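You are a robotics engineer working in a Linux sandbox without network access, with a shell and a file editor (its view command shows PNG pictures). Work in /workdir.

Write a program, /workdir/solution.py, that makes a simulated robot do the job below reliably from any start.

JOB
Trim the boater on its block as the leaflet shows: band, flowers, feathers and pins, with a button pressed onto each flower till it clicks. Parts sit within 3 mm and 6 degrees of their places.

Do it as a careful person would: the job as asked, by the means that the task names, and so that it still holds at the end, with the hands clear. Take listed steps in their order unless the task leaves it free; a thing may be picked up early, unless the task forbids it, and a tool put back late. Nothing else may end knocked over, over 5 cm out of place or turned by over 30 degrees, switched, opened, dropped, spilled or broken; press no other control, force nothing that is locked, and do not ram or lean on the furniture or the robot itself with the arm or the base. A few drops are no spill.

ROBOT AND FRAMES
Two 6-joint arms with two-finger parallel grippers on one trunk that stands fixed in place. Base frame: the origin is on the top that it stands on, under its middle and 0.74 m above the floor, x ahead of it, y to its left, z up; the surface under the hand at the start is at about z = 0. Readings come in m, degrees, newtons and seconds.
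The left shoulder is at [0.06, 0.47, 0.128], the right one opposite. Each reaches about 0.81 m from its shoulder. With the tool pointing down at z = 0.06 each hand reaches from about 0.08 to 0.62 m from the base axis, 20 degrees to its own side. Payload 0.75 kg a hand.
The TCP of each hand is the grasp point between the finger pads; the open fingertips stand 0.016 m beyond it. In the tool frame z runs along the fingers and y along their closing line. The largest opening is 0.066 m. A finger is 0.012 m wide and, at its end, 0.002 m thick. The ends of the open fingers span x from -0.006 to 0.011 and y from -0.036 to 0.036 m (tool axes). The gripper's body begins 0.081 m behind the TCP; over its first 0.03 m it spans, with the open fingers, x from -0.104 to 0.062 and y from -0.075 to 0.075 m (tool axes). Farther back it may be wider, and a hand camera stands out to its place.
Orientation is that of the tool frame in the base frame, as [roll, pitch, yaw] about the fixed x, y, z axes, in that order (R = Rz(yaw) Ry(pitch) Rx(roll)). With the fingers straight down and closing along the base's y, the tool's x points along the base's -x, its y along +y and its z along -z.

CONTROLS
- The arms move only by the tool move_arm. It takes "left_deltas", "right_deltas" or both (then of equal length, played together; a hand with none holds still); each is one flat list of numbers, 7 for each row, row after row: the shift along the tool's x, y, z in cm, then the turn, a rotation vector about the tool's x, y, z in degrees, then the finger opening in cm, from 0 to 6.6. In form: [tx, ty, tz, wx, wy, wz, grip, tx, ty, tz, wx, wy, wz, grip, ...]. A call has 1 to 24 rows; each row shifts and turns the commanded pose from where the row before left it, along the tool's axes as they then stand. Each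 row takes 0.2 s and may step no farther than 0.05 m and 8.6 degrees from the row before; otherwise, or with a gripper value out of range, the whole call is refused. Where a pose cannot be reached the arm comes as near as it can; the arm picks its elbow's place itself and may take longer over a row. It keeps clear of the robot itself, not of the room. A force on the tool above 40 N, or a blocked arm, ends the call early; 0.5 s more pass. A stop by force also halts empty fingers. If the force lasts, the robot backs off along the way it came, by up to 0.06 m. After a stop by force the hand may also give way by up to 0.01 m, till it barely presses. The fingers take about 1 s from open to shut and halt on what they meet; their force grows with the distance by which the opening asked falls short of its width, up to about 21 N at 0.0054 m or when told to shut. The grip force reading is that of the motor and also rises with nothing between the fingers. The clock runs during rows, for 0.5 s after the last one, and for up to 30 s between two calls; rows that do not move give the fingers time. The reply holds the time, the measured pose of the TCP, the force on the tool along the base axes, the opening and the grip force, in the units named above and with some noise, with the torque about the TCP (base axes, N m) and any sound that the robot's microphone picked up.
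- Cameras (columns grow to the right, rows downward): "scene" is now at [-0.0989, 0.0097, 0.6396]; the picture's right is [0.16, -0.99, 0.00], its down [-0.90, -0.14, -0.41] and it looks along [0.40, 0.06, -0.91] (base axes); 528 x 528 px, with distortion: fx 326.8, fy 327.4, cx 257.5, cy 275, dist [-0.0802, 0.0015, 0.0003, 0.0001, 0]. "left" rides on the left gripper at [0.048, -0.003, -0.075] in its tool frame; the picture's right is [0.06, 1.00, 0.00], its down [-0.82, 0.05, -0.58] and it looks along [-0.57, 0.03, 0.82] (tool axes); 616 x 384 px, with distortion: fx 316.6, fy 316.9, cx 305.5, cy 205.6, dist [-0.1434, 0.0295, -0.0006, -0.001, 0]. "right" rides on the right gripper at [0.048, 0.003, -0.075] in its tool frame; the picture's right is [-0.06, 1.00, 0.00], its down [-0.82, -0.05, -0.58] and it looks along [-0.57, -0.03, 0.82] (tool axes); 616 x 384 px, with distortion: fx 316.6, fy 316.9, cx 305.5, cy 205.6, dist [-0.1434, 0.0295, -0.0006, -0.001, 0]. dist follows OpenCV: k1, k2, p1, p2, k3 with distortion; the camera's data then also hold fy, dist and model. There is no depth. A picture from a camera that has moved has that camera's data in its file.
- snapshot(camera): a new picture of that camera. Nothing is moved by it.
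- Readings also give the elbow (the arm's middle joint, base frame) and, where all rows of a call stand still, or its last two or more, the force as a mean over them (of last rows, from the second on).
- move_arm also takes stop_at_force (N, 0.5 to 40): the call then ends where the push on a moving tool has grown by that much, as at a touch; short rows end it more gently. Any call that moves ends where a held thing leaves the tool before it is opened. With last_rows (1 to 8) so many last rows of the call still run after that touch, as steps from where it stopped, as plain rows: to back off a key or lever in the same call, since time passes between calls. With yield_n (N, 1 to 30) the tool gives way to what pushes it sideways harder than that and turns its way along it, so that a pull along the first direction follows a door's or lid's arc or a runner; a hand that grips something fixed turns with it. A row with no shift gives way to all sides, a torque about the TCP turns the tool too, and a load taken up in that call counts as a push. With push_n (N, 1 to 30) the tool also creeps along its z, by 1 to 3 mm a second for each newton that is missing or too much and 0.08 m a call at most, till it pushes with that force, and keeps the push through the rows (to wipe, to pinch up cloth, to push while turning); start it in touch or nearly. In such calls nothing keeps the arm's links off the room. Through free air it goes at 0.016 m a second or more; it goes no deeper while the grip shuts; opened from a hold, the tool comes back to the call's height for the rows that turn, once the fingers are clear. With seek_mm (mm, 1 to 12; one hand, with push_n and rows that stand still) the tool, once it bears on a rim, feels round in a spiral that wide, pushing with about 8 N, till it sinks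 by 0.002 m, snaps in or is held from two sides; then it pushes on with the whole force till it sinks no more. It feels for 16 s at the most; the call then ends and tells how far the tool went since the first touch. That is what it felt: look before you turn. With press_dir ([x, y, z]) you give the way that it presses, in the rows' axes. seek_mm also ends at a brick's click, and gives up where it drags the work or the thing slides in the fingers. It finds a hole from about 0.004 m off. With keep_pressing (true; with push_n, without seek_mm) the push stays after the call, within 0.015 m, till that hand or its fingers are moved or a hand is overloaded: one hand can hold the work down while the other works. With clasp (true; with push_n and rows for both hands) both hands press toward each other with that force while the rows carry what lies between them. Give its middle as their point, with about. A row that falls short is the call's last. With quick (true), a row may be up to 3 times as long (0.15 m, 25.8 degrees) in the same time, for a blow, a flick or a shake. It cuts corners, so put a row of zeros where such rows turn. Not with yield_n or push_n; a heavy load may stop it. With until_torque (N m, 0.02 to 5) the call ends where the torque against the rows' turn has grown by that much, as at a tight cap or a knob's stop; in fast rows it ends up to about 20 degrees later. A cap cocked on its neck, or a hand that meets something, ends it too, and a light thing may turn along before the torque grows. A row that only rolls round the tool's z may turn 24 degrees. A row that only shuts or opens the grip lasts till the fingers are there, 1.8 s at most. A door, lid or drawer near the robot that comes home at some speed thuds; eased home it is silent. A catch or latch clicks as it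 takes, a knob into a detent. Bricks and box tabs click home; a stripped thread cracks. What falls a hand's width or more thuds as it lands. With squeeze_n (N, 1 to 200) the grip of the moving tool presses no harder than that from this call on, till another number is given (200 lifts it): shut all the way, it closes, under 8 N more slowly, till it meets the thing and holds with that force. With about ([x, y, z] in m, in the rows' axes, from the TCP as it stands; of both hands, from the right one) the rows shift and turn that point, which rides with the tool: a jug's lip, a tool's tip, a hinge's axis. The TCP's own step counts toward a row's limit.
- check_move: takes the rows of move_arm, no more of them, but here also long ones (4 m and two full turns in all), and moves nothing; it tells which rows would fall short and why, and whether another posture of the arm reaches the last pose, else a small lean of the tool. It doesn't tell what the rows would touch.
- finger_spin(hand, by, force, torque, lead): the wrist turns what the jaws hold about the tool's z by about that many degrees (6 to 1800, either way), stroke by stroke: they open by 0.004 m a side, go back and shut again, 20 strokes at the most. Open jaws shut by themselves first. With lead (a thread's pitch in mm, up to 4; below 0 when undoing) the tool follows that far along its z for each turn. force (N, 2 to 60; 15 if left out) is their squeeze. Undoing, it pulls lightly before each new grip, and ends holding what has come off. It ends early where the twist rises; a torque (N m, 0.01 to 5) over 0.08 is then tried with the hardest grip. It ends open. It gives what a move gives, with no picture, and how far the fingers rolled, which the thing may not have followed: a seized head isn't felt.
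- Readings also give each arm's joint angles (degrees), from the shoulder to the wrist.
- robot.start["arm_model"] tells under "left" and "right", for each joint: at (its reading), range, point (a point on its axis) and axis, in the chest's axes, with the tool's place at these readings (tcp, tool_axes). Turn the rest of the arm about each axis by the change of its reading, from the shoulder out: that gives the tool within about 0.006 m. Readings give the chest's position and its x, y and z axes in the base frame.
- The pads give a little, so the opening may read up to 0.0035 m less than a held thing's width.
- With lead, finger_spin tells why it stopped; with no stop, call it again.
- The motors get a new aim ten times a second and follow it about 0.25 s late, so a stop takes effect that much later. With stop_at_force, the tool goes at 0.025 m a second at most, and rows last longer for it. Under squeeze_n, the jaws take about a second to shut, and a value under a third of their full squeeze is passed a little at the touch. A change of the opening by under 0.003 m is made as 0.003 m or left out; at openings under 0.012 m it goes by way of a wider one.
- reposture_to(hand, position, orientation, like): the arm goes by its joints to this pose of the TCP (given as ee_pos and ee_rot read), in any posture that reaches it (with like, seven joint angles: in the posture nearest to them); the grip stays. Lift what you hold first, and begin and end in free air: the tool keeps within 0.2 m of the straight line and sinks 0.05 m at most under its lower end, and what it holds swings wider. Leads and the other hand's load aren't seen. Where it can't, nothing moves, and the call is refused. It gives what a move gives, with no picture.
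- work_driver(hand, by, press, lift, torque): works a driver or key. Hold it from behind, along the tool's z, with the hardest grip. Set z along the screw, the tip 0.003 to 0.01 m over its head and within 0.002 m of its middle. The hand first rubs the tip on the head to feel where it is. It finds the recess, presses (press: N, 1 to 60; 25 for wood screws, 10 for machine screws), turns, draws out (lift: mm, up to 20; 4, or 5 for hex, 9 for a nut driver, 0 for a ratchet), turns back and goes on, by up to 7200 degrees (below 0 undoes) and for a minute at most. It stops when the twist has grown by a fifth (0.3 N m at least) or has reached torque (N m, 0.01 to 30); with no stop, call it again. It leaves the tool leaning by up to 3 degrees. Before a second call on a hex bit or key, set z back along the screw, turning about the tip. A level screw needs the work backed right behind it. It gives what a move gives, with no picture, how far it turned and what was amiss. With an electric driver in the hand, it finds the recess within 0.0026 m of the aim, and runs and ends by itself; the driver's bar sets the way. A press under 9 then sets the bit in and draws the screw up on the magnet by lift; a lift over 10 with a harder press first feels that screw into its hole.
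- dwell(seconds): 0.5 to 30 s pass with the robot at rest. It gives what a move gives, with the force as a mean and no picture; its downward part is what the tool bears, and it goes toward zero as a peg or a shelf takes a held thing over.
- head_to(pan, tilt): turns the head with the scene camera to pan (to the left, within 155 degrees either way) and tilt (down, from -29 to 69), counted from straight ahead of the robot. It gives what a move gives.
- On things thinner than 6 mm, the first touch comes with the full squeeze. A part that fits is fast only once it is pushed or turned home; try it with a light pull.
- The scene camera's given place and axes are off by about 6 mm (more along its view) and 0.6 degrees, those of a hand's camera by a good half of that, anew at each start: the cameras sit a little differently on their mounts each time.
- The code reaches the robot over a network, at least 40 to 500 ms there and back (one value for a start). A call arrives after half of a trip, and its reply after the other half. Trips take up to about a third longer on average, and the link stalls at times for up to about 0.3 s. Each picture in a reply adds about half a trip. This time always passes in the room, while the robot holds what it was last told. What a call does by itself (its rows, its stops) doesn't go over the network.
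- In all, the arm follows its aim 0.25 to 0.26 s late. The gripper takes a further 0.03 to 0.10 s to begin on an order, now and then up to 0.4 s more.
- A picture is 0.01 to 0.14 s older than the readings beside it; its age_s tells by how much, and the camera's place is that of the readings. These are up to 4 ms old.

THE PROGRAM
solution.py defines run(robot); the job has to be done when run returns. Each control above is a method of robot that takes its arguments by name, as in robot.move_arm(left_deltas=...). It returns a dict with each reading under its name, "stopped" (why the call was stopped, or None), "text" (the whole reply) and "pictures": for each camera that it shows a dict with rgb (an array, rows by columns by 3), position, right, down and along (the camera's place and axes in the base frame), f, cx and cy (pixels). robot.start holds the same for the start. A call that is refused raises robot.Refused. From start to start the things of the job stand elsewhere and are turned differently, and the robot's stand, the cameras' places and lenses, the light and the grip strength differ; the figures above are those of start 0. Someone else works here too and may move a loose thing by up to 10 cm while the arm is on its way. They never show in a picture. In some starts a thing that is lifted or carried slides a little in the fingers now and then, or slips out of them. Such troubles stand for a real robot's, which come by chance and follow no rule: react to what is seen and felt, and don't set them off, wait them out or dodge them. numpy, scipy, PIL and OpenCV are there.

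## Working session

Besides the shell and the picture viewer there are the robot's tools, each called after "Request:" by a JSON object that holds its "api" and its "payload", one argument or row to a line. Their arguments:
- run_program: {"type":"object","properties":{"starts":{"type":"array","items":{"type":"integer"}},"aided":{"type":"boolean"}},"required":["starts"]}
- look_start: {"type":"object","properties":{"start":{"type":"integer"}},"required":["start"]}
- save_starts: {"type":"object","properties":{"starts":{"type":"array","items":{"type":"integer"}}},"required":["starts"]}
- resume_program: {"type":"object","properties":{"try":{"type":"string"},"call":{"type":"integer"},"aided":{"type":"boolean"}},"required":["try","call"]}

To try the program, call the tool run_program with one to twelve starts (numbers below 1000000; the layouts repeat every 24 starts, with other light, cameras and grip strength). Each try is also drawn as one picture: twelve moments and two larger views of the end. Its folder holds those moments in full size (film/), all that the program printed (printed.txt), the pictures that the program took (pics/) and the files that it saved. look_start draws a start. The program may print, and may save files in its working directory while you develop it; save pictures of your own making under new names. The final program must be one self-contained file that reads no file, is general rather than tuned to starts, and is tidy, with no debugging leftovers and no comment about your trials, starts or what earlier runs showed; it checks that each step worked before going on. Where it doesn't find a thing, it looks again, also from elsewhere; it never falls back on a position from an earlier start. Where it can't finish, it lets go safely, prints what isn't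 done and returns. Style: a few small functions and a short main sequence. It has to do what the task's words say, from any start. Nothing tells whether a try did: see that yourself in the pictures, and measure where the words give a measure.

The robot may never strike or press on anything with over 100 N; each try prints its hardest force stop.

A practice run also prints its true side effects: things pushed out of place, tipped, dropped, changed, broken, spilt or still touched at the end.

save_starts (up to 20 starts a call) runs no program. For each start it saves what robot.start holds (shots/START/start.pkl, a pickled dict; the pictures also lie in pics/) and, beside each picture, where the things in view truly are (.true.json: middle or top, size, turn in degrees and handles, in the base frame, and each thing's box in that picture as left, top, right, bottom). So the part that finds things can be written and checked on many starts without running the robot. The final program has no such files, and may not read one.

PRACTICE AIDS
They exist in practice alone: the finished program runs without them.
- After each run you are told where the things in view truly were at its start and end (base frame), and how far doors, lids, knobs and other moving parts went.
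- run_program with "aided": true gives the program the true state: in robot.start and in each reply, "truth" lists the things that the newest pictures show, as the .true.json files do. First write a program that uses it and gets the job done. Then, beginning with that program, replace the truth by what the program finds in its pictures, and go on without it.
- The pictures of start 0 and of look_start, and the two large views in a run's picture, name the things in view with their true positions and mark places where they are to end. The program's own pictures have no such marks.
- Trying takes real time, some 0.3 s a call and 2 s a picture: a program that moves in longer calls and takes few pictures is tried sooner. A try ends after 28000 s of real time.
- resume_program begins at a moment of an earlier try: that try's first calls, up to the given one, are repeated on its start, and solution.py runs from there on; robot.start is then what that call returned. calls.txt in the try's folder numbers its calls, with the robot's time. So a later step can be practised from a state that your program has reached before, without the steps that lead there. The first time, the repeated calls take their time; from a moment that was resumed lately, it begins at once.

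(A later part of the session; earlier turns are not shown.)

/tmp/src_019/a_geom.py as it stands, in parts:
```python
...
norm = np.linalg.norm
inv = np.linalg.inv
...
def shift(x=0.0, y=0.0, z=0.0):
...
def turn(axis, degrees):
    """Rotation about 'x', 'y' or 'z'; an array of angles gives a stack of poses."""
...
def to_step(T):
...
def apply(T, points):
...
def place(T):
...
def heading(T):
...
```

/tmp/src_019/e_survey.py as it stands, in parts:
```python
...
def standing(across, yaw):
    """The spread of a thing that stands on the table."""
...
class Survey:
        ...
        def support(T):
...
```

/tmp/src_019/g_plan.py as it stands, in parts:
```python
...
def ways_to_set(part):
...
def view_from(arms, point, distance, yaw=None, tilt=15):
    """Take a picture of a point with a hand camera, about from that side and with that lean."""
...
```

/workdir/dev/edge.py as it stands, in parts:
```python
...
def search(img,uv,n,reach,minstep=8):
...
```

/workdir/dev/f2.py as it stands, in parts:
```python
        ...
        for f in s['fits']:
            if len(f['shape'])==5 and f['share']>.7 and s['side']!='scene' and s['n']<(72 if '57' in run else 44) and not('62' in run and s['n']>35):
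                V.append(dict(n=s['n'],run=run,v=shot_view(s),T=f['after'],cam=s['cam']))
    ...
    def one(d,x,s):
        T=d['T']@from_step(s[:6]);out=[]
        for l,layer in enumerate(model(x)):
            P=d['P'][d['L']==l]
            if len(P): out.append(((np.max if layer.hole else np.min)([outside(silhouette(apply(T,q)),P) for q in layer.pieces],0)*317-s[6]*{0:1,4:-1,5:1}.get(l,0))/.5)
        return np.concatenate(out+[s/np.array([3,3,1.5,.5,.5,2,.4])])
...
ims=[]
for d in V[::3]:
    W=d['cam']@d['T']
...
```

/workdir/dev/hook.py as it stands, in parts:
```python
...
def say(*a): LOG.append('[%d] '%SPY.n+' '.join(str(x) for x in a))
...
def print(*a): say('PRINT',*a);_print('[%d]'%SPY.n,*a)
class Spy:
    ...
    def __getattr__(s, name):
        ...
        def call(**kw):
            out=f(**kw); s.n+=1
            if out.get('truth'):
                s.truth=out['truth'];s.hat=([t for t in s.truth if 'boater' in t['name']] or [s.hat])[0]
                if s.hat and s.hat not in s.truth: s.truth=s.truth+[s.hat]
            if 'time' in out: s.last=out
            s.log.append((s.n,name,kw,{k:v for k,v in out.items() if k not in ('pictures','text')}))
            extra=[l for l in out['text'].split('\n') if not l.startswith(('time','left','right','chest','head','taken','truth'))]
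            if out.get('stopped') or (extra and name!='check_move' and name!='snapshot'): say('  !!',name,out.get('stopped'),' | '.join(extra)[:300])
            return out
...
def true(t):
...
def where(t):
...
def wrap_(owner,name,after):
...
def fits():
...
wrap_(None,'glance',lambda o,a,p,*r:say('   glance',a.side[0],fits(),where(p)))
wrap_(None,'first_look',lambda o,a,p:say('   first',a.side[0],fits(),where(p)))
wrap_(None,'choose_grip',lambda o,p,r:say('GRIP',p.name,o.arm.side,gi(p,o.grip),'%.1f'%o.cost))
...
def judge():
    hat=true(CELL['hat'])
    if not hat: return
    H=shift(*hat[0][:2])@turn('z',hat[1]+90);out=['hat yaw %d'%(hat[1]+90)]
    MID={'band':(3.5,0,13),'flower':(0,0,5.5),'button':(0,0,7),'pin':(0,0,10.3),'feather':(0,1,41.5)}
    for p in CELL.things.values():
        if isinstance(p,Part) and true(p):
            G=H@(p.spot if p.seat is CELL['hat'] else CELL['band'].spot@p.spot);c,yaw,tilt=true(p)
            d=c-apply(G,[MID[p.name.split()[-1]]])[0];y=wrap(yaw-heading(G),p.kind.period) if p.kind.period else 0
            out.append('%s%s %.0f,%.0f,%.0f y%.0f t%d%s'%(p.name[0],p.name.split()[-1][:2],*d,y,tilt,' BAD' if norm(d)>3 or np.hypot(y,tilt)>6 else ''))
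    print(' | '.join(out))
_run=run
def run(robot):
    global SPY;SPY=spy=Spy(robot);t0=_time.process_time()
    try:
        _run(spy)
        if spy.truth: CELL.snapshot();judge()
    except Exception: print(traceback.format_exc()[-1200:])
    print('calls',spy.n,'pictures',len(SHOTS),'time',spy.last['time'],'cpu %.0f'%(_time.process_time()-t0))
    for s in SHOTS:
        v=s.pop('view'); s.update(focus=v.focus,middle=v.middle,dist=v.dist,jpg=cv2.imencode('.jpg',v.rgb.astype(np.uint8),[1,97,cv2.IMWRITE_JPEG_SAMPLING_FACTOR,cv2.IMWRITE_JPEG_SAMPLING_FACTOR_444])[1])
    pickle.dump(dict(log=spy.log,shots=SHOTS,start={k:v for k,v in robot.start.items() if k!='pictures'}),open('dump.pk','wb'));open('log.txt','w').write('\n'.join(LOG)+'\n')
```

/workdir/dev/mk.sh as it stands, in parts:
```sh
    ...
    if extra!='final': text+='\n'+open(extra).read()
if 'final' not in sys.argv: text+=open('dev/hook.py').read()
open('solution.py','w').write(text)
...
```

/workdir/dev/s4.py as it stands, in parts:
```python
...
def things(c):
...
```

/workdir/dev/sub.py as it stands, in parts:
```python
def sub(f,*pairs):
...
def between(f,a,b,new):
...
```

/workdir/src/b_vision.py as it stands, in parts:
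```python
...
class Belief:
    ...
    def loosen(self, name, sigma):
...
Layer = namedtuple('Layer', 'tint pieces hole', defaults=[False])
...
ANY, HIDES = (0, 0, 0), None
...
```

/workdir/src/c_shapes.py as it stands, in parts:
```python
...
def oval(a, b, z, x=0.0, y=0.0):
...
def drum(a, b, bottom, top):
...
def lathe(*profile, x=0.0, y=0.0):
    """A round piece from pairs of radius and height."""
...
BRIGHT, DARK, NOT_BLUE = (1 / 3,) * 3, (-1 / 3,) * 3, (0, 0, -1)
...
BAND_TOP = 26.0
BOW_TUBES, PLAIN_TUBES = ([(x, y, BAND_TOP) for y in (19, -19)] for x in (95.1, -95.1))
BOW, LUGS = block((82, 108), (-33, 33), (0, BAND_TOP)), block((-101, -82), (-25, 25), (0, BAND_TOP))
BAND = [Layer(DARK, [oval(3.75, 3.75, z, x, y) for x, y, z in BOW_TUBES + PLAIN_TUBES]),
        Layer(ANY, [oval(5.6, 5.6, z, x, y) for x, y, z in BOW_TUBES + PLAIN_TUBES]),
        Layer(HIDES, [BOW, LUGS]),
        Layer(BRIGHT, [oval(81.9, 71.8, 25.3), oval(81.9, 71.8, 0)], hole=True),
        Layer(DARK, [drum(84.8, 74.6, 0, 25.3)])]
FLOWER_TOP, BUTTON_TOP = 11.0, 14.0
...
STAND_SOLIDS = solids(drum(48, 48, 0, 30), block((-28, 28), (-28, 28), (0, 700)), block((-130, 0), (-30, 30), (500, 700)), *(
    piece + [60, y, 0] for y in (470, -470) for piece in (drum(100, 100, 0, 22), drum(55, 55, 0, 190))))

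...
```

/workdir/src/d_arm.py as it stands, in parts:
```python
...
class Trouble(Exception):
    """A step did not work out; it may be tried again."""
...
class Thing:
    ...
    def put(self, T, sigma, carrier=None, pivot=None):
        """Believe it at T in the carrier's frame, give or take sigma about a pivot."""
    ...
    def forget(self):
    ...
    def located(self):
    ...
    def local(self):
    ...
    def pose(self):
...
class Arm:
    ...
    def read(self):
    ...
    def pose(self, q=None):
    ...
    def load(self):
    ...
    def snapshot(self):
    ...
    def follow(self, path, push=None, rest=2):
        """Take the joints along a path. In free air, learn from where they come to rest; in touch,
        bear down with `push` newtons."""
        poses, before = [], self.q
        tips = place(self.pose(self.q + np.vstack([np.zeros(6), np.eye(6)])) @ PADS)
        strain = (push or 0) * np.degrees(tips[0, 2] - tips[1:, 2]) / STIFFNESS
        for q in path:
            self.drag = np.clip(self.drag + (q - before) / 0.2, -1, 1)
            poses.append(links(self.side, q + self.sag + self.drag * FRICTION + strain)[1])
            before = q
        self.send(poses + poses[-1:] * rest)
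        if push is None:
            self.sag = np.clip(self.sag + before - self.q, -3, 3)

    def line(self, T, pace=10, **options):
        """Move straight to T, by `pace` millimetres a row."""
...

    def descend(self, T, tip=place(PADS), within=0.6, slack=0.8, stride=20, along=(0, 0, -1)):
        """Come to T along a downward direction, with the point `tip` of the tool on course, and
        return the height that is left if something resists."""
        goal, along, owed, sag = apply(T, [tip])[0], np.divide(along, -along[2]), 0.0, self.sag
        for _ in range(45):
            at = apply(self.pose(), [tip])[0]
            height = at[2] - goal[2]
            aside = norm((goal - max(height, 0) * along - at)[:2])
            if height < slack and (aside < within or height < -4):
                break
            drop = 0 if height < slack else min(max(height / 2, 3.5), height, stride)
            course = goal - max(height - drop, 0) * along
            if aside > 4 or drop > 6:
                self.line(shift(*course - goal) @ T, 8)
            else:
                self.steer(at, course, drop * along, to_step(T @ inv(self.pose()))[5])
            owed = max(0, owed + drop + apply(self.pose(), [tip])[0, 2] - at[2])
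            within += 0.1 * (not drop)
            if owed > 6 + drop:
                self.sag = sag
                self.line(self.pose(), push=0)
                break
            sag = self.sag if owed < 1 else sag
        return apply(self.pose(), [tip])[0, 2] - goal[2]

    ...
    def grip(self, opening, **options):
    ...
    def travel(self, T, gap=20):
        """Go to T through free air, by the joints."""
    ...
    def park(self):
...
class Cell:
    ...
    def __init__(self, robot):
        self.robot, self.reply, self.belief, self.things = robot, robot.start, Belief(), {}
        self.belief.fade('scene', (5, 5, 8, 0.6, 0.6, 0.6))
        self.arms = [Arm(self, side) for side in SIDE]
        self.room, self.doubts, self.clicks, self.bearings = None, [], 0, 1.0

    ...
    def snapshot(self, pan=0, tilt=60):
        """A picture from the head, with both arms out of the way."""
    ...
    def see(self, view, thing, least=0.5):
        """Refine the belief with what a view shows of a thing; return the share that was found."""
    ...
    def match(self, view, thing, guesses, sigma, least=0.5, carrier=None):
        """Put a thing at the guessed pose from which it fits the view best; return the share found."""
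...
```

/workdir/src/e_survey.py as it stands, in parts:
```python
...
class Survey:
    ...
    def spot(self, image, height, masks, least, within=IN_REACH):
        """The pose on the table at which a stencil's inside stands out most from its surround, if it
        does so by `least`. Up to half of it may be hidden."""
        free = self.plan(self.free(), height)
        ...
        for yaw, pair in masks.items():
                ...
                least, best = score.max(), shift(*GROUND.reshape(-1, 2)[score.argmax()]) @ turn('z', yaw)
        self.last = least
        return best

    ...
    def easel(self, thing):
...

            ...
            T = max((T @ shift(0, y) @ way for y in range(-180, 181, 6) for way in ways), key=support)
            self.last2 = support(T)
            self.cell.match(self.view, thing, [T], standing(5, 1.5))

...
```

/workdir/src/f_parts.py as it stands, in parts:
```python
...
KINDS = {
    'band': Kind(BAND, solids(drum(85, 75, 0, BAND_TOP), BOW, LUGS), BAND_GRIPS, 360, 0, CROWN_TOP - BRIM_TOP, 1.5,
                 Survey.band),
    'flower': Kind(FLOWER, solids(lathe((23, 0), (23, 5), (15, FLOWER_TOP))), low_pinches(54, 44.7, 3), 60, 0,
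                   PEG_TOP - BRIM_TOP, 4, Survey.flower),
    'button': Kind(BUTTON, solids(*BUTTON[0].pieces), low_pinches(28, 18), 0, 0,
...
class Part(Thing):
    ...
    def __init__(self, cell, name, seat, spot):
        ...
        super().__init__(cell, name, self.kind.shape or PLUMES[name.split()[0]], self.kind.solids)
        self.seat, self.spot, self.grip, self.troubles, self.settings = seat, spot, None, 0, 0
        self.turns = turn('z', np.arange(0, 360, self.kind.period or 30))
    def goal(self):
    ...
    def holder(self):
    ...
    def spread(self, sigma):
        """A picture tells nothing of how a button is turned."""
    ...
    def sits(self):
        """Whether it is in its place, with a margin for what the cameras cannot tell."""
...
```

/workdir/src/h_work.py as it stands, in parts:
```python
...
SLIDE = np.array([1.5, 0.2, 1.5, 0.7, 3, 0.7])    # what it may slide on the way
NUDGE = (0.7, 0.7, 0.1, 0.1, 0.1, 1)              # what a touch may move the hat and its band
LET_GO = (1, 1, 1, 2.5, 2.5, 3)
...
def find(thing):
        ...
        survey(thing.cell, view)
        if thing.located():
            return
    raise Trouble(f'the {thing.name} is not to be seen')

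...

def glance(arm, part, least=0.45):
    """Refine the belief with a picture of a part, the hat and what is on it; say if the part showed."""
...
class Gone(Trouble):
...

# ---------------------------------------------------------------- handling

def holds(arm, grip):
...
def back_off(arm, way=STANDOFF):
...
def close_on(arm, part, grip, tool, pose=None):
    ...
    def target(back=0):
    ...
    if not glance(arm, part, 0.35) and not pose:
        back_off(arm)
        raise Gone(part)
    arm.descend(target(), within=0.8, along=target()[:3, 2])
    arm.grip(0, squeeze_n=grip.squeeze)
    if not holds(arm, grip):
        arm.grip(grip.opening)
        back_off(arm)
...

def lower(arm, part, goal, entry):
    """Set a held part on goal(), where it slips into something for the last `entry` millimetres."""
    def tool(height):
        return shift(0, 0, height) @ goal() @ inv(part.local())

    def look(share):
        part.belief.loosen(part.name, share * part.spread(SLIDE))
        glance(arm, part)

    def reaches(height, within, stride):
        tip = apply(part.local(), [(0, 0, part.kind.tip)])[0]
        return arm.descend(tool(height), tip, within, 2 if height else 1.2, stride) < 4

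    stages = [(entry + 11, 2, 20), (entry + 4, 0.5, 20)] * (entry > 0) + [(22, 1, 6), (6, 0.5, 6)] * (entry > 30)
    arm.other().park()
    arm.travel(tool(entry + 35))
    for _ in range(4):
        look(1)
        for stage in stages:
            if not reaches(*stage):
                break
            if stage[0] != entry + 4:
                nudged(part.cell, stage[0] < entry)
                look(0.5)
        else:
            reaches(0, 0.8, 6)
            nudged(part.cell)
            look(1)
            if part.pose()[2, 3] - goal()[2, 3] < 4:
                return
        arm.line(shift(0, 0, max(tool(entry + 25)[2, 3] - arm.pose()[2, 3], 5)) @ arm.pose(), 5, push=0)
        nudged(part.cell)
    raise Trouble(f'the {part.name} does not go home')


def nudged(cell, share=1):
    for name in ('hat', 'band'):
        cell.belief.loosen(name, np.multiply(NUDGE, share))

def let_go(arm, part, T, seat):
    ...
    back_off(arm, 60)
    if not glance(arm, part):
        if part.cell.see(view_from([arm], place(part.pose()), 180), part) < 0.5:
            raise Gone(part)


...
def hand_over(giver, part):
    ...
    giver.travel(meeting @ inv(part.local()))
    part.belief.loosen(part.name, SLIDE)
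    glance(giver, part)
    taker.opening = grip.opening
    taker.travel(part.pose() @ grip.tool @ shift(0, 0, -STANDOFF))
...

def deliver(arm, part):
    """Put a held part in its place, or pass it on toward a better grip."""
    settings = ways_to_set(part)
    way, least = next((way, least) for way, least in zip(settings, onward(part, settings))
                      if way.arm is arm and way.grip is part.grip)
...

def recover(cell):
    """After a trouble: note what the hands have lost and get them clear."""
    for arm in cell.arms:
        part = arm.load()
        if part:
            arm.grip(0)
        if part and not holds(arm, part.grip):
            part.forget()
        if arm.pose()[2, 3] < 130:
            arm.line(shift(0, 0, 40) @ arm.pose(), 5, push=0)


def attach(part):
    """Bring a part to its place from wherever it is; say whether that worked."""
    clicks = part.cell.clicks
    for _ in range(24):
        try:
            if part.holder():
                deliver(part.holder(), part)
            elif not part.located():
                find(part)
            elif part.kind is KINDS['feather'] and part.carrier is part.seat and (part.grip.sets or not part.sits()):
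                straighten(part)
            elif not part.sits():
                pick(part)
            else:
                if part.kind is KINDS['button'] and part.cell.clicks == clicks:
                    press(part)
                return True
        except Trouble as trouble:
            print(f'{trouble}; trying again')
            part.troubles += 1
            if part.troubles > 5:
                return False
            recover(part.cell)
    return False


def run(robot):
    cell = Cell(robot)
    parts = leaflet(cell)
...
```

View /workdir/pics/a.png

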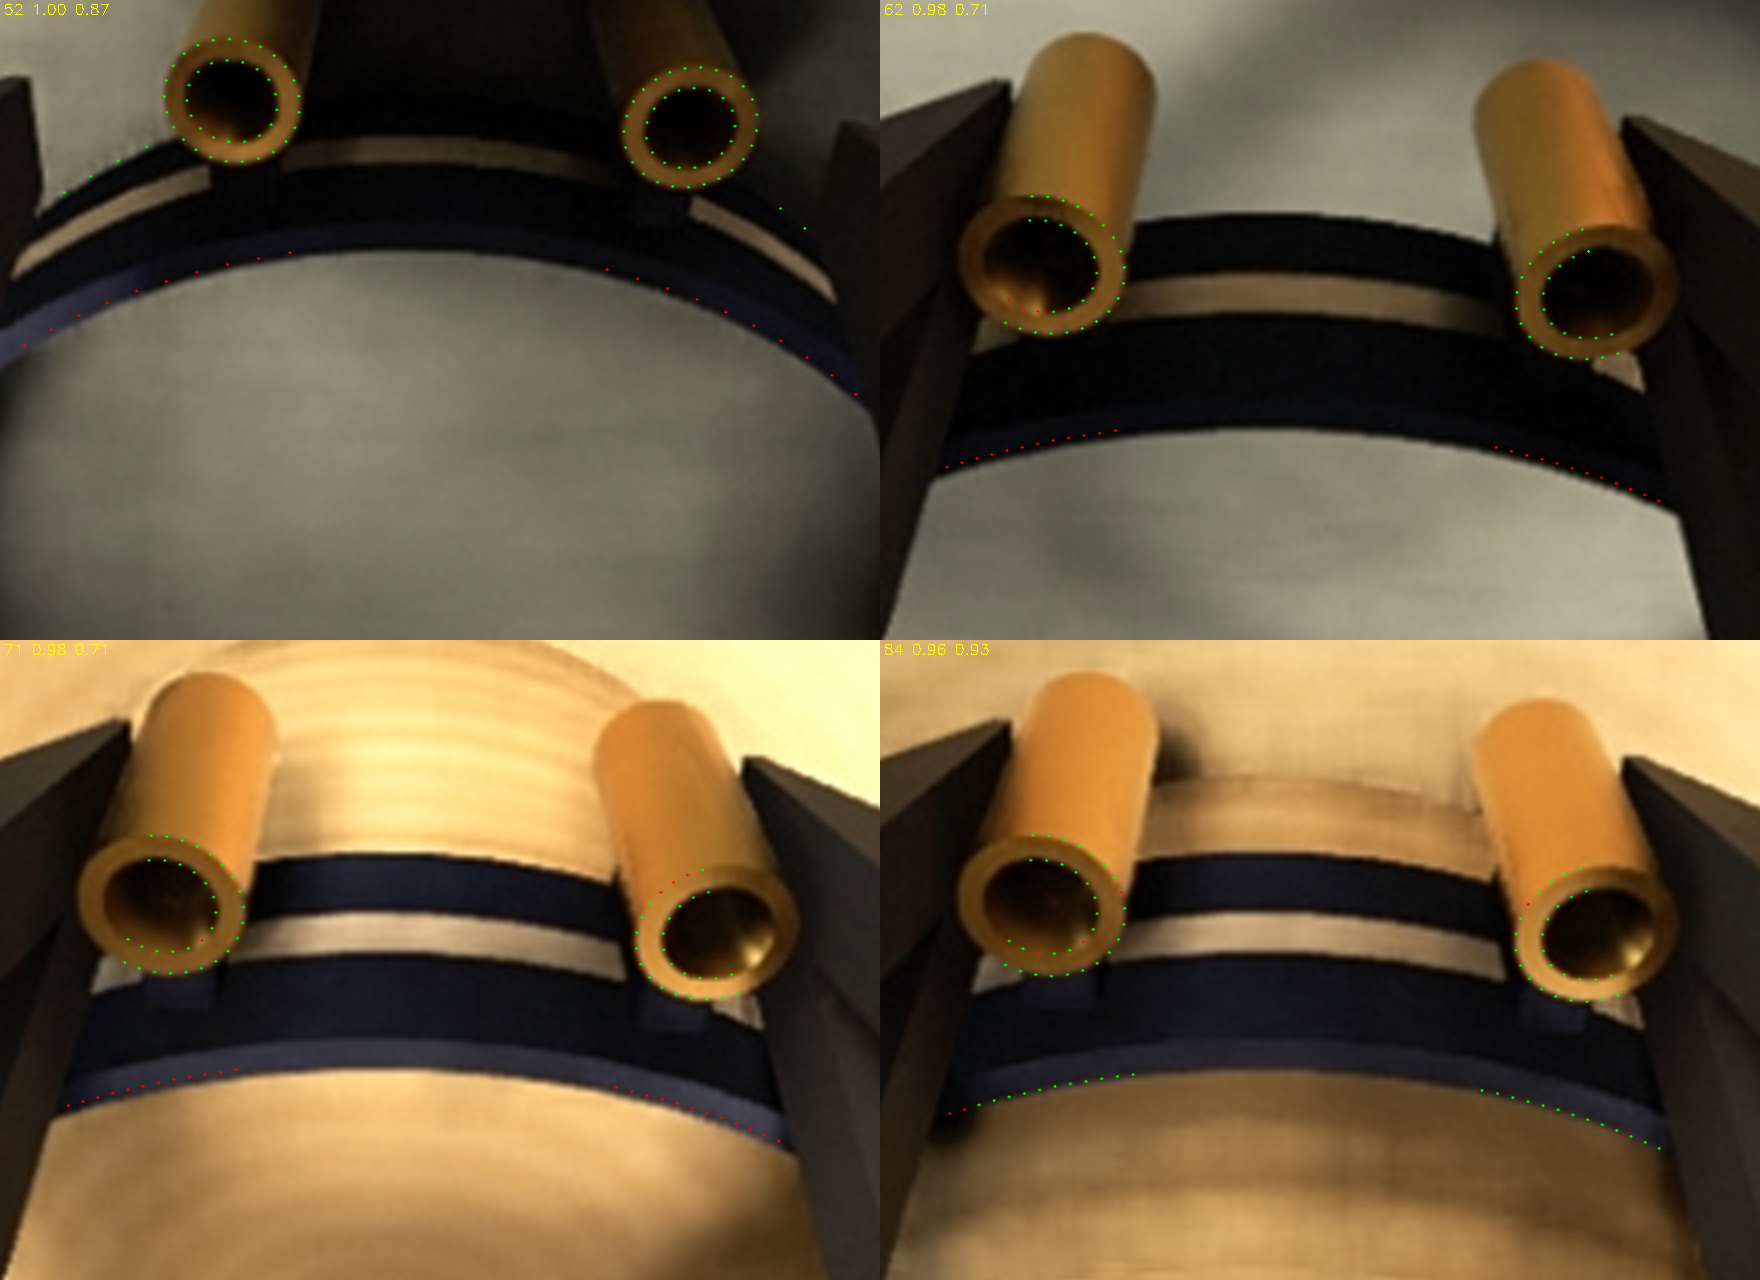

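```bash
cd /workdir && sed -i 's/\[outside(silhouette(apply(T,q)),P) for q in layer.pieces\]/[outside(h,P) for h in [silhouette(apply(T,q)) for q in layer.pieces] if h]/' dev/f2.py && time python3 dev/f2.py
```

```text
23
[81.7, 71.47, 84.57, 74.09, 26.31, 94.96, 18.94, 3.9, 5.58, 0.16, 96.25, 0.61] 3253.305229167418 5177 -0.14103497778563212
[81.56, 71.47, 84.51, 74.22, 26.19, 94.89, 19.0, 3.88, 5.64, 0.2, 96.44, 0.68] 1065.253911407311 5091 -0.05445334018269641
[81.51, 71.45, 84.49, 74.24, 26.15, 94.86, 19.0, 3.88, 5.64, 0.23, 96.4, 0.75] 773.8216992555107 5052 -0.013321917751562454
[81.49, 71.45, 84.47, 74.24, 26.15, 94.85, 19.0, 3.88, 5.64, 0.22, 96.37, 0.74] 750.3474420703309 5045 -0.019281489283157722
[81.49, 71.45, 84.46, 74.24, 26.15, 94.85, 19.0, 3.88, 5.64, 0.22, 96.37, 0.75] 771.6365762177296 5052 -0.011303814179504159
real	0m16.813s
user	0m16.908s
sys	0m0.071s
```

View /workdir/pics/a.png

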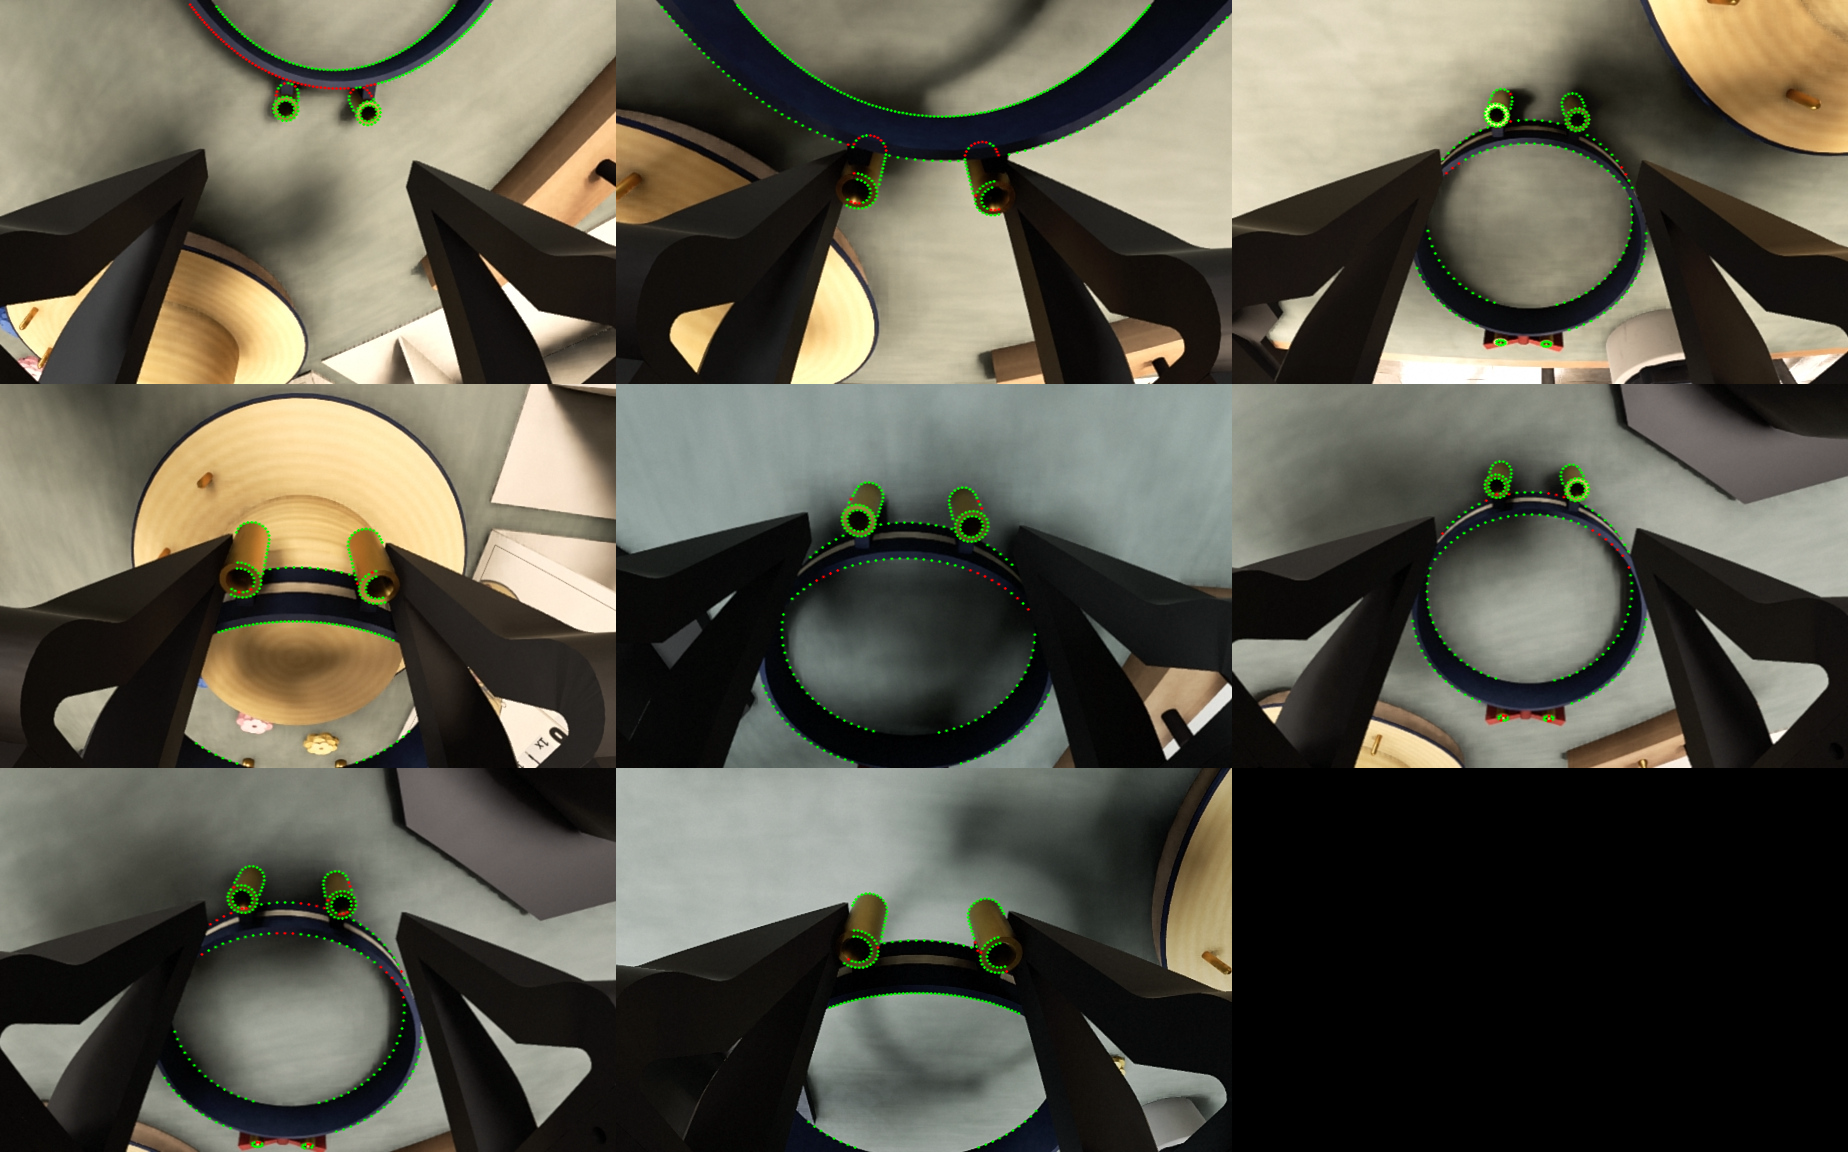

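```bash
cd /workdir && sed -e "s/s\['n'\]<(72 if '57' in run else 44)/(s['n']<(72 if '57' in run else 44) or ('019' in run and s['n']>560))/" dev/f2.py > dev/f3.py && sed -i 's/for d in V\[::3\]/for d in [d for d in V if d["n"]>560][:6]/' dev/f3.py && python3 dev/f3.py | tail -2
```

```text
[81.27, 71.33, 84.27, 74.13, 26.08, 94.63, 18.97, 3.87, 5.63, 0.22, 95.4, 0.73] 1187.0420295183976 5759 -0.021067661969299798
[81.26, 71.32, 84.26, 74.14, 26.06, 94.62, 18.97, 3.86, 5.64, 0.22, 95.43, 0.76] 1165.2944442155786 5747 0.02294681215436483
```

View /workdir/pics/a.png

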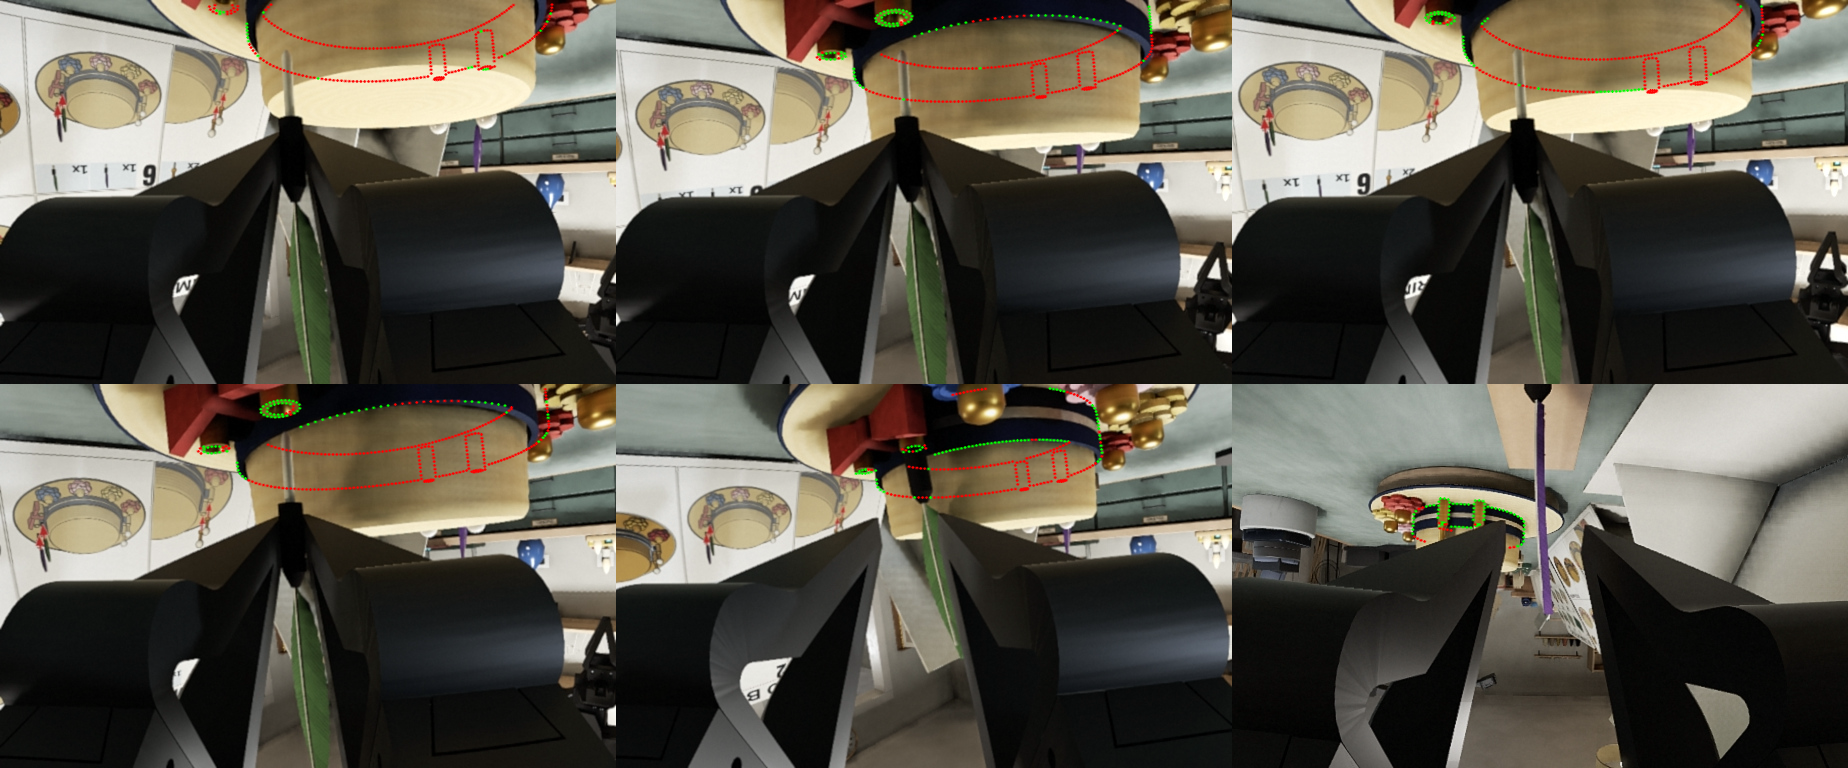

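```bash
cd /workdir && cat dev/sub.py && cat dev/p3.py && cat > /tmp/e1.py <<'E'
exec(open('dev/sub.py').read())
sub('c_shapes',"for x in (95.1, -95.1))","for x in (95, -95))",
"""BAND = [Layer(DARK, [oval(3.75, 3.75, z, x, y) for x, y, z in BOW_TUBES + PLAIN_TUBES]),
        Layer(ANY, [oval(5.6, 5.6, z, x, y) for x, y, z in BOW_TUBES + PLAIN_TUBES]),
        Layer(HIDES, [BOW, LUGS]),
        Layer(BRIGHT, [oval(81.9, 71.8, 25.3), oval(81.9, 71.8, 0)], hole=True),
        Layer(DARK, [drum(84.8, 74.6, 0, 25.3)])]""",
"""BAND = [Layer(DARK, [oval(3.85, 3.85, z, x, y) for x, y, z in BOW_TUBES + PLAIN_TUBES]),
        Layer(ANY, [oval(5.6, 5.6, z, x, y) for x, y, z in BOW_TUBES + PLAIN_TUBES]),
        Layer(ANY, [lathe((5.6, 0.2), (5.6, z - 1), x=x, y=y) for x, y, z in PLAIN_TUBES]),
        Layer(HIDES, [BOW]),
        Layer(BRIGHT, [oval(81.5, 71.45, BAND_TOP + 0.1), oval(81.5, 71.45, 0.7)], hole=True),
        Layer(DARK, [drum(84.45, 74.2, 0.7, BAND_TOP + 0.1)])]""",
"(drum(100, 100, 0, 22), drum(55, 55, 0, 190))","(drum(103, 103, 0, 125), drum(55, 55, 0, 190))")
E
python3 /tmp/e1.py; grep -n "95.1" src/*.py
```

```text
def sub(f,*pairs):
    f='/workdir/'+f;s=open(f).read()
    for a,b in zip(pairs[::2],pairs[1::2]):
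        assert s.count(a)==1,(f,a,s.count(a));s=s.replace(a,b)
    open(f,'w').write(s)
def between(f,a,b,new):
    f='/workdir/'+f;s=open(f).read();assert s.count(a)==1,a;i=s.index(a);j=s.index(b,i) if b else len(s)
    open(f,'w').write(s[:i]+new+s[j:])
exec(open('/workdir/dev/p1.py').read().split("if __name__")[0])
for l in range(24):
    c,parts=world(l);line=f'{l}: '
    for p in parts[:-2]: p.put(p.spot,LET_GO,p.seat)
    for p in parts[-2:]:
        S=ways_to_set(p);rest=onward(p,S);ch=choose_grip(p,rest)
        line+=f'{ch.arm.side[0].upper()}{gname(p,ch.grip)} {ch.cost:.0f} '
        p.put(p.spot,LET_GO,p.seat)
        try:
            ch=cheapest(ways_to_hold(p,p.goal(),1,c.arms,VANE_GRIPS),'x');line+=f'straighten {ch.arm.side[0].upper()}{gname(p,ch.grip)} {ch.cost:.1f} | '
        except Trouble: line+='!! '
    print(line,flush=True)
src/c_shapes.py:70:BOW_TUBES, PLAIN_TUBES = ([(x, y, BAND_TOP) for y in (19, -19)] for x in (95.1, -95.1))
src/f_parts.py:23:BAND_GRIPS = [Grip(pinch((-95.1, 0, 14), 0, tilt, roll), abs(tilt) / 12 + roll / 90, 64, 48, sets=not roll)Traceback (most recent call last):
  File "/tmp/e1.py", line 2, in <module>
    sub('c_shapes',"for x in (95.1, -95.1))","for x in (95, -95))",
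    ~~~^^^^^^^^^^^^^^^^^^^^^^^^^^^^^^^^^^^^^^^^^^^^^^^^^^^^^^^^^^^^
    """BAND = [Layer(DARK, [oval(3.75, 3.75, z, x, y) for x, y, z in BOW_TUBES + PLAIN_TUBES]),
    ^^^^^^^^^^^^^^^^^^^^^^^^^^^^^^^^^^^^^^^^^^^^^^^^^^^^^^^^^^^^^^^^^^^^^^^^^^^^^^^^^^^^^^^^^^^
    ...<9 lines>...
            Layer(DARK, [drum(84.45, 74.2, 0.7, BAND_TOP + 0.1)])]""",
            ^^^^^^^^^^^^^^^^^^^^^^^^^^^^^^^^^^^^^^^^^^^^^^^^^^^^^^^^^^
    "(drum(100, 100, 0, 22), drum(55, 55, 0, 190))","(drum(103, 103, 0, 125), drum(55, 55, 0, 190))")
    ^^^^^^^^^^^^^^^^^^^^^^^^^^^^^^^^^^^^^^^^^^^^^^^^^^^^^^^^^^^^^^^^^^^^^^^^^^^^^^^^^^^^^^^^^^^^^^^^^
  File "<string>", line 2, in sub
FileNotFoundError: [Errno 2] No such file or directory: '/workdir/c_shapes'
```

```bash
cd /workdir && sed -i "s#f='/workdir/'+f;#f='/workdir/'+(f if '/' in f else 'src/'+f+'.py');#" dev/sub.py && python3 /tmp/e1.py && cat > /tmp/e2.py <<'E'
exec(open('dev/sub.py').read())
sub('f_parts','(-95.1, 0, 14)','(-95, 0, 14)',
"self.seat, self.spot, self.grip, self.troubles, self.settings = seat, spot, None, 0, 0",
"self.seat, self.spot, self.grip, self.seen, self.troubles, self.settings = seat, spot, None, True, 0, 0")
sub('e_survey',"        self.last = least\n","","            self.last2 = support(T)\n","")
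sub('d_arm',"""        if push is None:
""","""        if push is None and not any('out of reach' in key for key in self.cell.reply):
""",
"slack=0.8, stride=20, along","slack=0.8, stride=8, along",
"            if owed > 6 + drop:","            if owed > 6 + drop or (owed > 3 and self.cell.reply[self.side + '_wrist_force'][2] > 15):",
"self.room, self.doubts, self.clicks, self.bearings = None, [], 0, 1.0","self.room, self.doubts, self.clicks = None, [], 0")
between('h_work','def glance(arm','# ---------------------------------------------------------------- handling','''def take_bearings(arm, part):
    """A picture, in which the hat and what is on it by a part are found; say how well they showed."""
    cell, view = arm.cell, arm.snapshot()
    hat = cell['hat']
    near = [t for t in cell.things.values() if t.carrier is hat and t is not part and (
        t is cell['band'] or norm(place(t.pose() - part.pose())[:2]) < 30)]
    return view, max(cell.see(view, thing, 0.55) for thing in [hat] + near)


def glance(arm, part, least=0.45):
    """Refine the belief with a picture of a part; say if it showed."""
    return arm.cell.see(take_bearings(arm, part)[0], part, least) >= least


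def check_hold(arm, part):
    """See how a part sits in the fingers, as it may have slid; say if the hat showed too."""
    if not holds(arm, part.grip):
        raise Trouble(f'the {part.name} has slipped')
    view, bearings = take_bearings(arm, part)
    for scale, least in ((1, 0.7), (3, 0.45)):
        part.belief.loosen(part.name, scale * part.spread(SLIDE))
        if arm.cell.see(view, part, least) >= least:
            break
    return bearings > 0.4


def first_look(arm, part):
    """Make sure of a part, and of what stands close by it, before reaching for it."""
    cell, view = arm.cell, arm.snapshot()
    cell.see(view, cell['hat'], 0.55)
    if part.carrier:
        cell.see(view, part.carrier, 0.55)
        share = cell.see(view, part)
    else:
        yaws = {360: (-12, -6, 0, 6, 12), 60: (0, 20, 40), 0: (0,)}[part.kind.period]
        share = cell.match(view, part, part.pose() @ turn('z', yaws), standing(5, 20 / len(yaws)))
    if share < 0.5:
        raise Gone(part)
    for other in cell.things.values():
        if isinstance(other, Part) and other is not part and other.located() and not other.carrier:
            if norm(place(other.pose() - part.pose())) < 90:
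                cell.see(view, other, 0.6)


def inspect(part):
    """Have a close look at a part that was last seen near its place, from one side after another."""
    cell = part.cell
    inward = heading(part.goal() @ turn('z', 0) ) * 0 + bearing(place(cell['hat'].pose() - part.goal()))
    for aside in (0, 50, -50):
        view = view_from(cell.arms, place(part.pose()), 190, inward + aside, 30)
        for thing in {cell['hat'], part.carrier} - {None}:
            cell.see(view, thing, 0.55)
        part.seen = cell.see(view, part, 0.6) >= 0.6
        if part.seen:
            return
    raise Gone(part)


class Gone(Trouble):
    """A part is not where it was believed to be."""

    def __init__(self, part):
        super().__init__(f'the {part.name} is not where it was')
        part.cell.doubts.append(place(part.pose()))
        (part.carrier if part.carrier is part.cell['holder'] else part).forget()


'''.replace("heading(part.goal() @ turn('z', 0) ) * 0 + bearing(place(cell['hat'].pose() - part.goal()))","np.degrees(np.arctan2(*place(cell['hat'].pose() - part.pose())[1::-1]))"))
sub('h_work',"""    arm.descend(target(), within=0.8, along=target()[:3, 2])
    arm.grip(0, squeeze_n=grip.squeeze)
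    if not holds(arm, grip):
""","""    there = arm.descend(target(), within=0.8, along=target()[:3, 2]) < 4
    if there:
        arm.grip(0, squeeze_n=grip.squeeze)
    if not (there and holds(arm, grip)):
""",
"""        back_off(arm)
    glance(arm, part)
""","""        back_off(arm)
    check_hold(arm, part)
""",
"""    part.belief.loosen(part.name, SLIDE)
    glance(giver, part)
""","""    check_hold(giver, part)
""")
between('h_work','def lower(arm','def nudged','''def lower(arm, part, goal, entry):
    """Set a held part on goal(), where it slips into something for the last `entry` millimetres."""
    def tool(height):
        return shift(0, 0, height) @ goal() @ inv(part.local())

    def reach(height, within, stride=6):
        tip = apply(part.local(), [(0, 0, part.kind.tip)])[0]
        return arm.descend(tool(height), tip, within, 2 if height else 1.2, stride) < 4

    def feel():
        nudged(part.cell)
        check_hold(arm, part)
        return True

    arm.other().park()
    arm.travel(tool(entry + 35))
    if not check_hold(arm, part) and entry:
        find(part.cell['hat'])
        arm.travel(tool(entry + 35))
        check_hold(arm, part)
    for _ in range(4):
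        reach(entry + 11, 2, 12)
        check_hold(arm, part)
        if reach(entry + 4, 0.5) and all(reach(height, 0.8) and feel() for height in (22, 6) if entry > 30):
            reach(0, 0.8)
        feel()
        if part.pose()[2, 3] - goal()[2, 3] < 4:
            return
        arm.line(shift(0, 0, max(tool(entry + 18)[2, 3] - arm.pose()[2, 3], 5)) @ arm.pose(), 4, push=0)
        feel()
    raise Trouble(f'the {part.name} does not go home')


''')
sub('h_work',"def nudged(cell, share=1):","def nudged(cell):","np.multiply(NUDGE, share)","NUDGE",
"""    if not glance(arm, part):
        if part.cell.see(view_from([arm], place(part.pose()), 180), part) < 0.5:
            raise Gone(part)
""","""    part.seen = glance(arm, part)
""")
between('h_work','def recover(cell)','def run(robot)','''def recover(cell):
    """After a trouble: note what the hands have lost and get them clear."""
    for arm in cell.arms:
        part = arm.load()
        if part:
            arm.grip(0)
        if part and not holds(arm, part.grip):
            over_its_place = norm(place(part.pose() - part.goal())[:2]) < 10
            part.put(part.spot, part.spread(LET_GO), part.seat) if over_its_place else part.forget()
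            part.seen = not over_its_place
        if arm.pose()[2, 3] < 130:
            arm.line(shift(0, 0, 40) @ arm.pose(), 5, push=0)


def next_step(part, clicked):
    """What brings a part nearer to being attached, or None if it is."""
    if not part.cell['hat'].located():
        return lambda part: find(part.cell['hat'])
    if part.holder():
        return deliver
    if clicked:
        return None
    if not part.located():
        return find
    if not part.seen:
        return inspect
    if part.kind is KINDS['feather'] and part.carrier is part.seat and (part.grip.sets or not part.sits()):
        return straighten
    if not part.sits():
        return pick
    return press if part.kind is KINDS['button'] else None


def attach(part):
    """Bring a part to its place from wherever it is; say whether that worked."""
    clicks, failed = part.cell.clicks, False
    for _ in range(40):
        try:
            if failed:
                recover(part.cell)
            step, failed = next_step(part, part.kind is KINDS['button'] and part.cell.clicks > clicks), False
            if step is None:
                return True
            step(part)
        except (Trouble, part.cell.robot.Refused) as trouble:
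            print(f'{trouble}; trying again')
            part.troubles, failed = part.troubles + 1, True
            if part.troubles > 7:
                break
    return False


''')
sub('h_work',"def deliver(arm, part):","def deliver(part):","    settings = ways_to_set(part)\n    way, least","    arm, settings = part.holder(), ways_to_set(part)\n    way, least",
"        if thing.located():\n            return","        if thing.located():\n            thing.seen = True\n            return")
sub('dev/hook.py',"'taken','truth'))]","'taken','truth','stops so far'))]+[k+': '+str(v) for k,v in out.items() if 'out of reach' in k]",
"say('  !!',name,out.get('stopped'),' | '.join(extra)[:300])","say('  !!',name,(out.get('stopped') or '')[:90] or ' | '.join(extra)[:200])",
"if isinstance(p,Part) and true(p):","if isinstance(p,Part) and p.grip and true(p):",
"wrap_(None,'first_look'","wrap_(None,'check_hold',lambda o,a,p:say('   hold',a.side[0],fits(),where(p),'| in hand',to_step(p.grip.tool@p.local()),'w%.1f'%a.width))\nwrap_(None,'inspect',lambda o,p:say('   inspect',fits(),where(p)))\nwrap_(None,'first_look'")
E
python3 /tmp/e2.py && cat dev/p1.py | head -60
```

```text
exec(open('/workdir/dev/data.py').read())
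def world(l):
    st=pickle.load(open(f'/workdir/shots/{l}/start.pkl','rb'));c,v=cell_view(st,'scene');parts=leaflet(c);tr=truth_of(l)
    for a in c.arms: a.q=a.aim(hand_pose((200,490*SIDE[a.side],260),0))
    g=lambda n:[t for t in tr if n in t['name']]
    P=lambda t,dy=0:shift(*t['p'][:2])@turn('z',t['yaw']+dy)
    Z=standing(.1,.1);H=P(g('boater')[0],90);c['hat'].put(H,Z)
    c['band'].put(P(g('band')[0])@shift(-3.5),Z)
    f=g('green feather')[0];c['holder'].put(P(f)@shift(75,-3),Z)
    for col in PEGS: c[col+' flower'].put(P(g(col+' felt')[0]),Z)
    for col,t in zip(PEGS,g('button')): c[col+" flower's button"].put(P(t),Z)
    m=[t for t in g('leaflet') if t['yaw']<0]
    c['easel 0'].put(P(m[0],90)@shift(-96) if m else H@shift(150,-200),Z)
    c['easel 1'].put(H@shift(234+96,290)@turn('z',180),Z);c['easel 2'].put(H@shift(150,-670),Z)
    st=np.zeros(GROUND.shape[:2],np.uint8);d=GROUND-H[:2,3];st[(abs(d[...,0])<85)&(d[...,1]<-380)]=1
    c.room=PITCH*cv2.distanceTransform(1-st,cv2.DIST_L2,3)
    return c,parts
def gname(part,g): return [k for k,x in enumerate(part.kind.grips) if x is g][0]
if __name__=='__main__':
  for l in eval(sys.argv[1]):
    c,parts=world(l);line=f'{l}: ';t0=time.time()
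    for p in parts:
        try:
            S=ways_to_set(p);rest=onward(p,S);ch=choose_grip(p,rest)
            k=[i for i,w in enumerate(S) if w.arm is ch.arm and w.grip is ch.grip][0]
            line+=f'{p.name[0]}{p.name.split()[-1][0]} {ch.arm.side[0].upper()}{gname(p,ch.grip)} {ch.cost-rest[k]:.0f}+{rest[k]:.0f}'
            if S[k].cost>rest[k]+2:
                p.grip=ch.grip;p.put(inv(ch.grip.tool),IN_HAND,ch.arm,PADS)
                if p.kind.tip: m=choose_meeting(ch.arm,p);line+=f'>H{gname(p,m.grip)} {m.cost:.0f}'+(f' {place(m.tool)} {heading(m.tool):.0f}' if l%4==0 else '')
                else: T=choose_relay(ch.arm,p);line+='>(%d,%d)'%tuple(T[:2,3])
        except Trouble as e: line+=' !!'+str(e)
        line+=' | ';p.put(p.spot,LET_GO,p.seat)
    print(line,'%.0fs'%(time.time()-t0),flush=True)
```

```bash
cd /workdir && nproc && (for r in "range(0,6)" "range(6,12)" "range(12,18)" "range(18,24)"; do OMP_NUM_THREADS=1 python3 dev/p1.py "$r" > /tmp/p_$(echo $r | tr -dc 0-9).txt 2>&1 & done; wait); cat /tmp/p_06.txt /tmp/p_612.txt /tmp/p_1218.txt /tmp/p_1824.txt | python3 -c "
import sys,re
for l in sys.stdin:
    h,*r=l.split(': ',1)
    if not r: print(l[:200]);continue
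    P=r[0].split(' | ');print(h,P[0],'|',' | '.join(p for p in P[1:-1] if '!!' in p or re.search(r' (\d\d|[6-9])\+|\+\d\d',p) and p[1]!='f' or p[:2] not in('gf',) and '>(' in p))"
```

```text
2
0 bb L2 1+2 | 
1 bb L2 1+2 | 
2 bb L2 2+2 | rb R2 13+4
3 bb L2 1+2 | 
4 bb L2 1+2 | yf R0 0+7>(125,-10) | rb R0 1+7>(125,-10)
5 bb L2 1+2 | 
6 bb L0 2+7>(125,132) | 
7 bb L2 2+2 | rf R0 1+8>(97,103) | rb R0 1+7>(125,-10)
8 bb L2 1+2 | yf R0 1+8>(125,-10) | rb R1 1+7>(125,-10)
9 bb L3 2+7>(125,132) | 
10 bb L2 1+2 | rb R0 0+7>(125,-10)
11 bb L2 14+2 | rb R4 4+8>(97,-39)
12 bb L2 6+2 | yb R6 7+5
13 bb L0 22+7>(97,132) | 
14 bb L0 3+7>(97,132) | rb R0 1+7>(125,-10)
15 bb L2 1+2 | rf R0 0+8>(125,-10) | rb R0 0+7>(125,-10)
16 bb L2 1+2 | 
17 bb L2 5+2 | rf R0 1+8>(125,18) | rb R0 1+7>(125,-10)
18 bb L2 1+2 | rf R0 1+8>(152,-67) | rb R0 0+7>(125,-10)
19 bb L0 4+7>(97,132) | rf R1 1+8>(125,-10)
20 bb L2 1+2 | rf R5 2+8>(125,-10)
21 bb L2 1+2 | 
22 bb L2 1+2 | 
23 bb L2 1+2 | 
```

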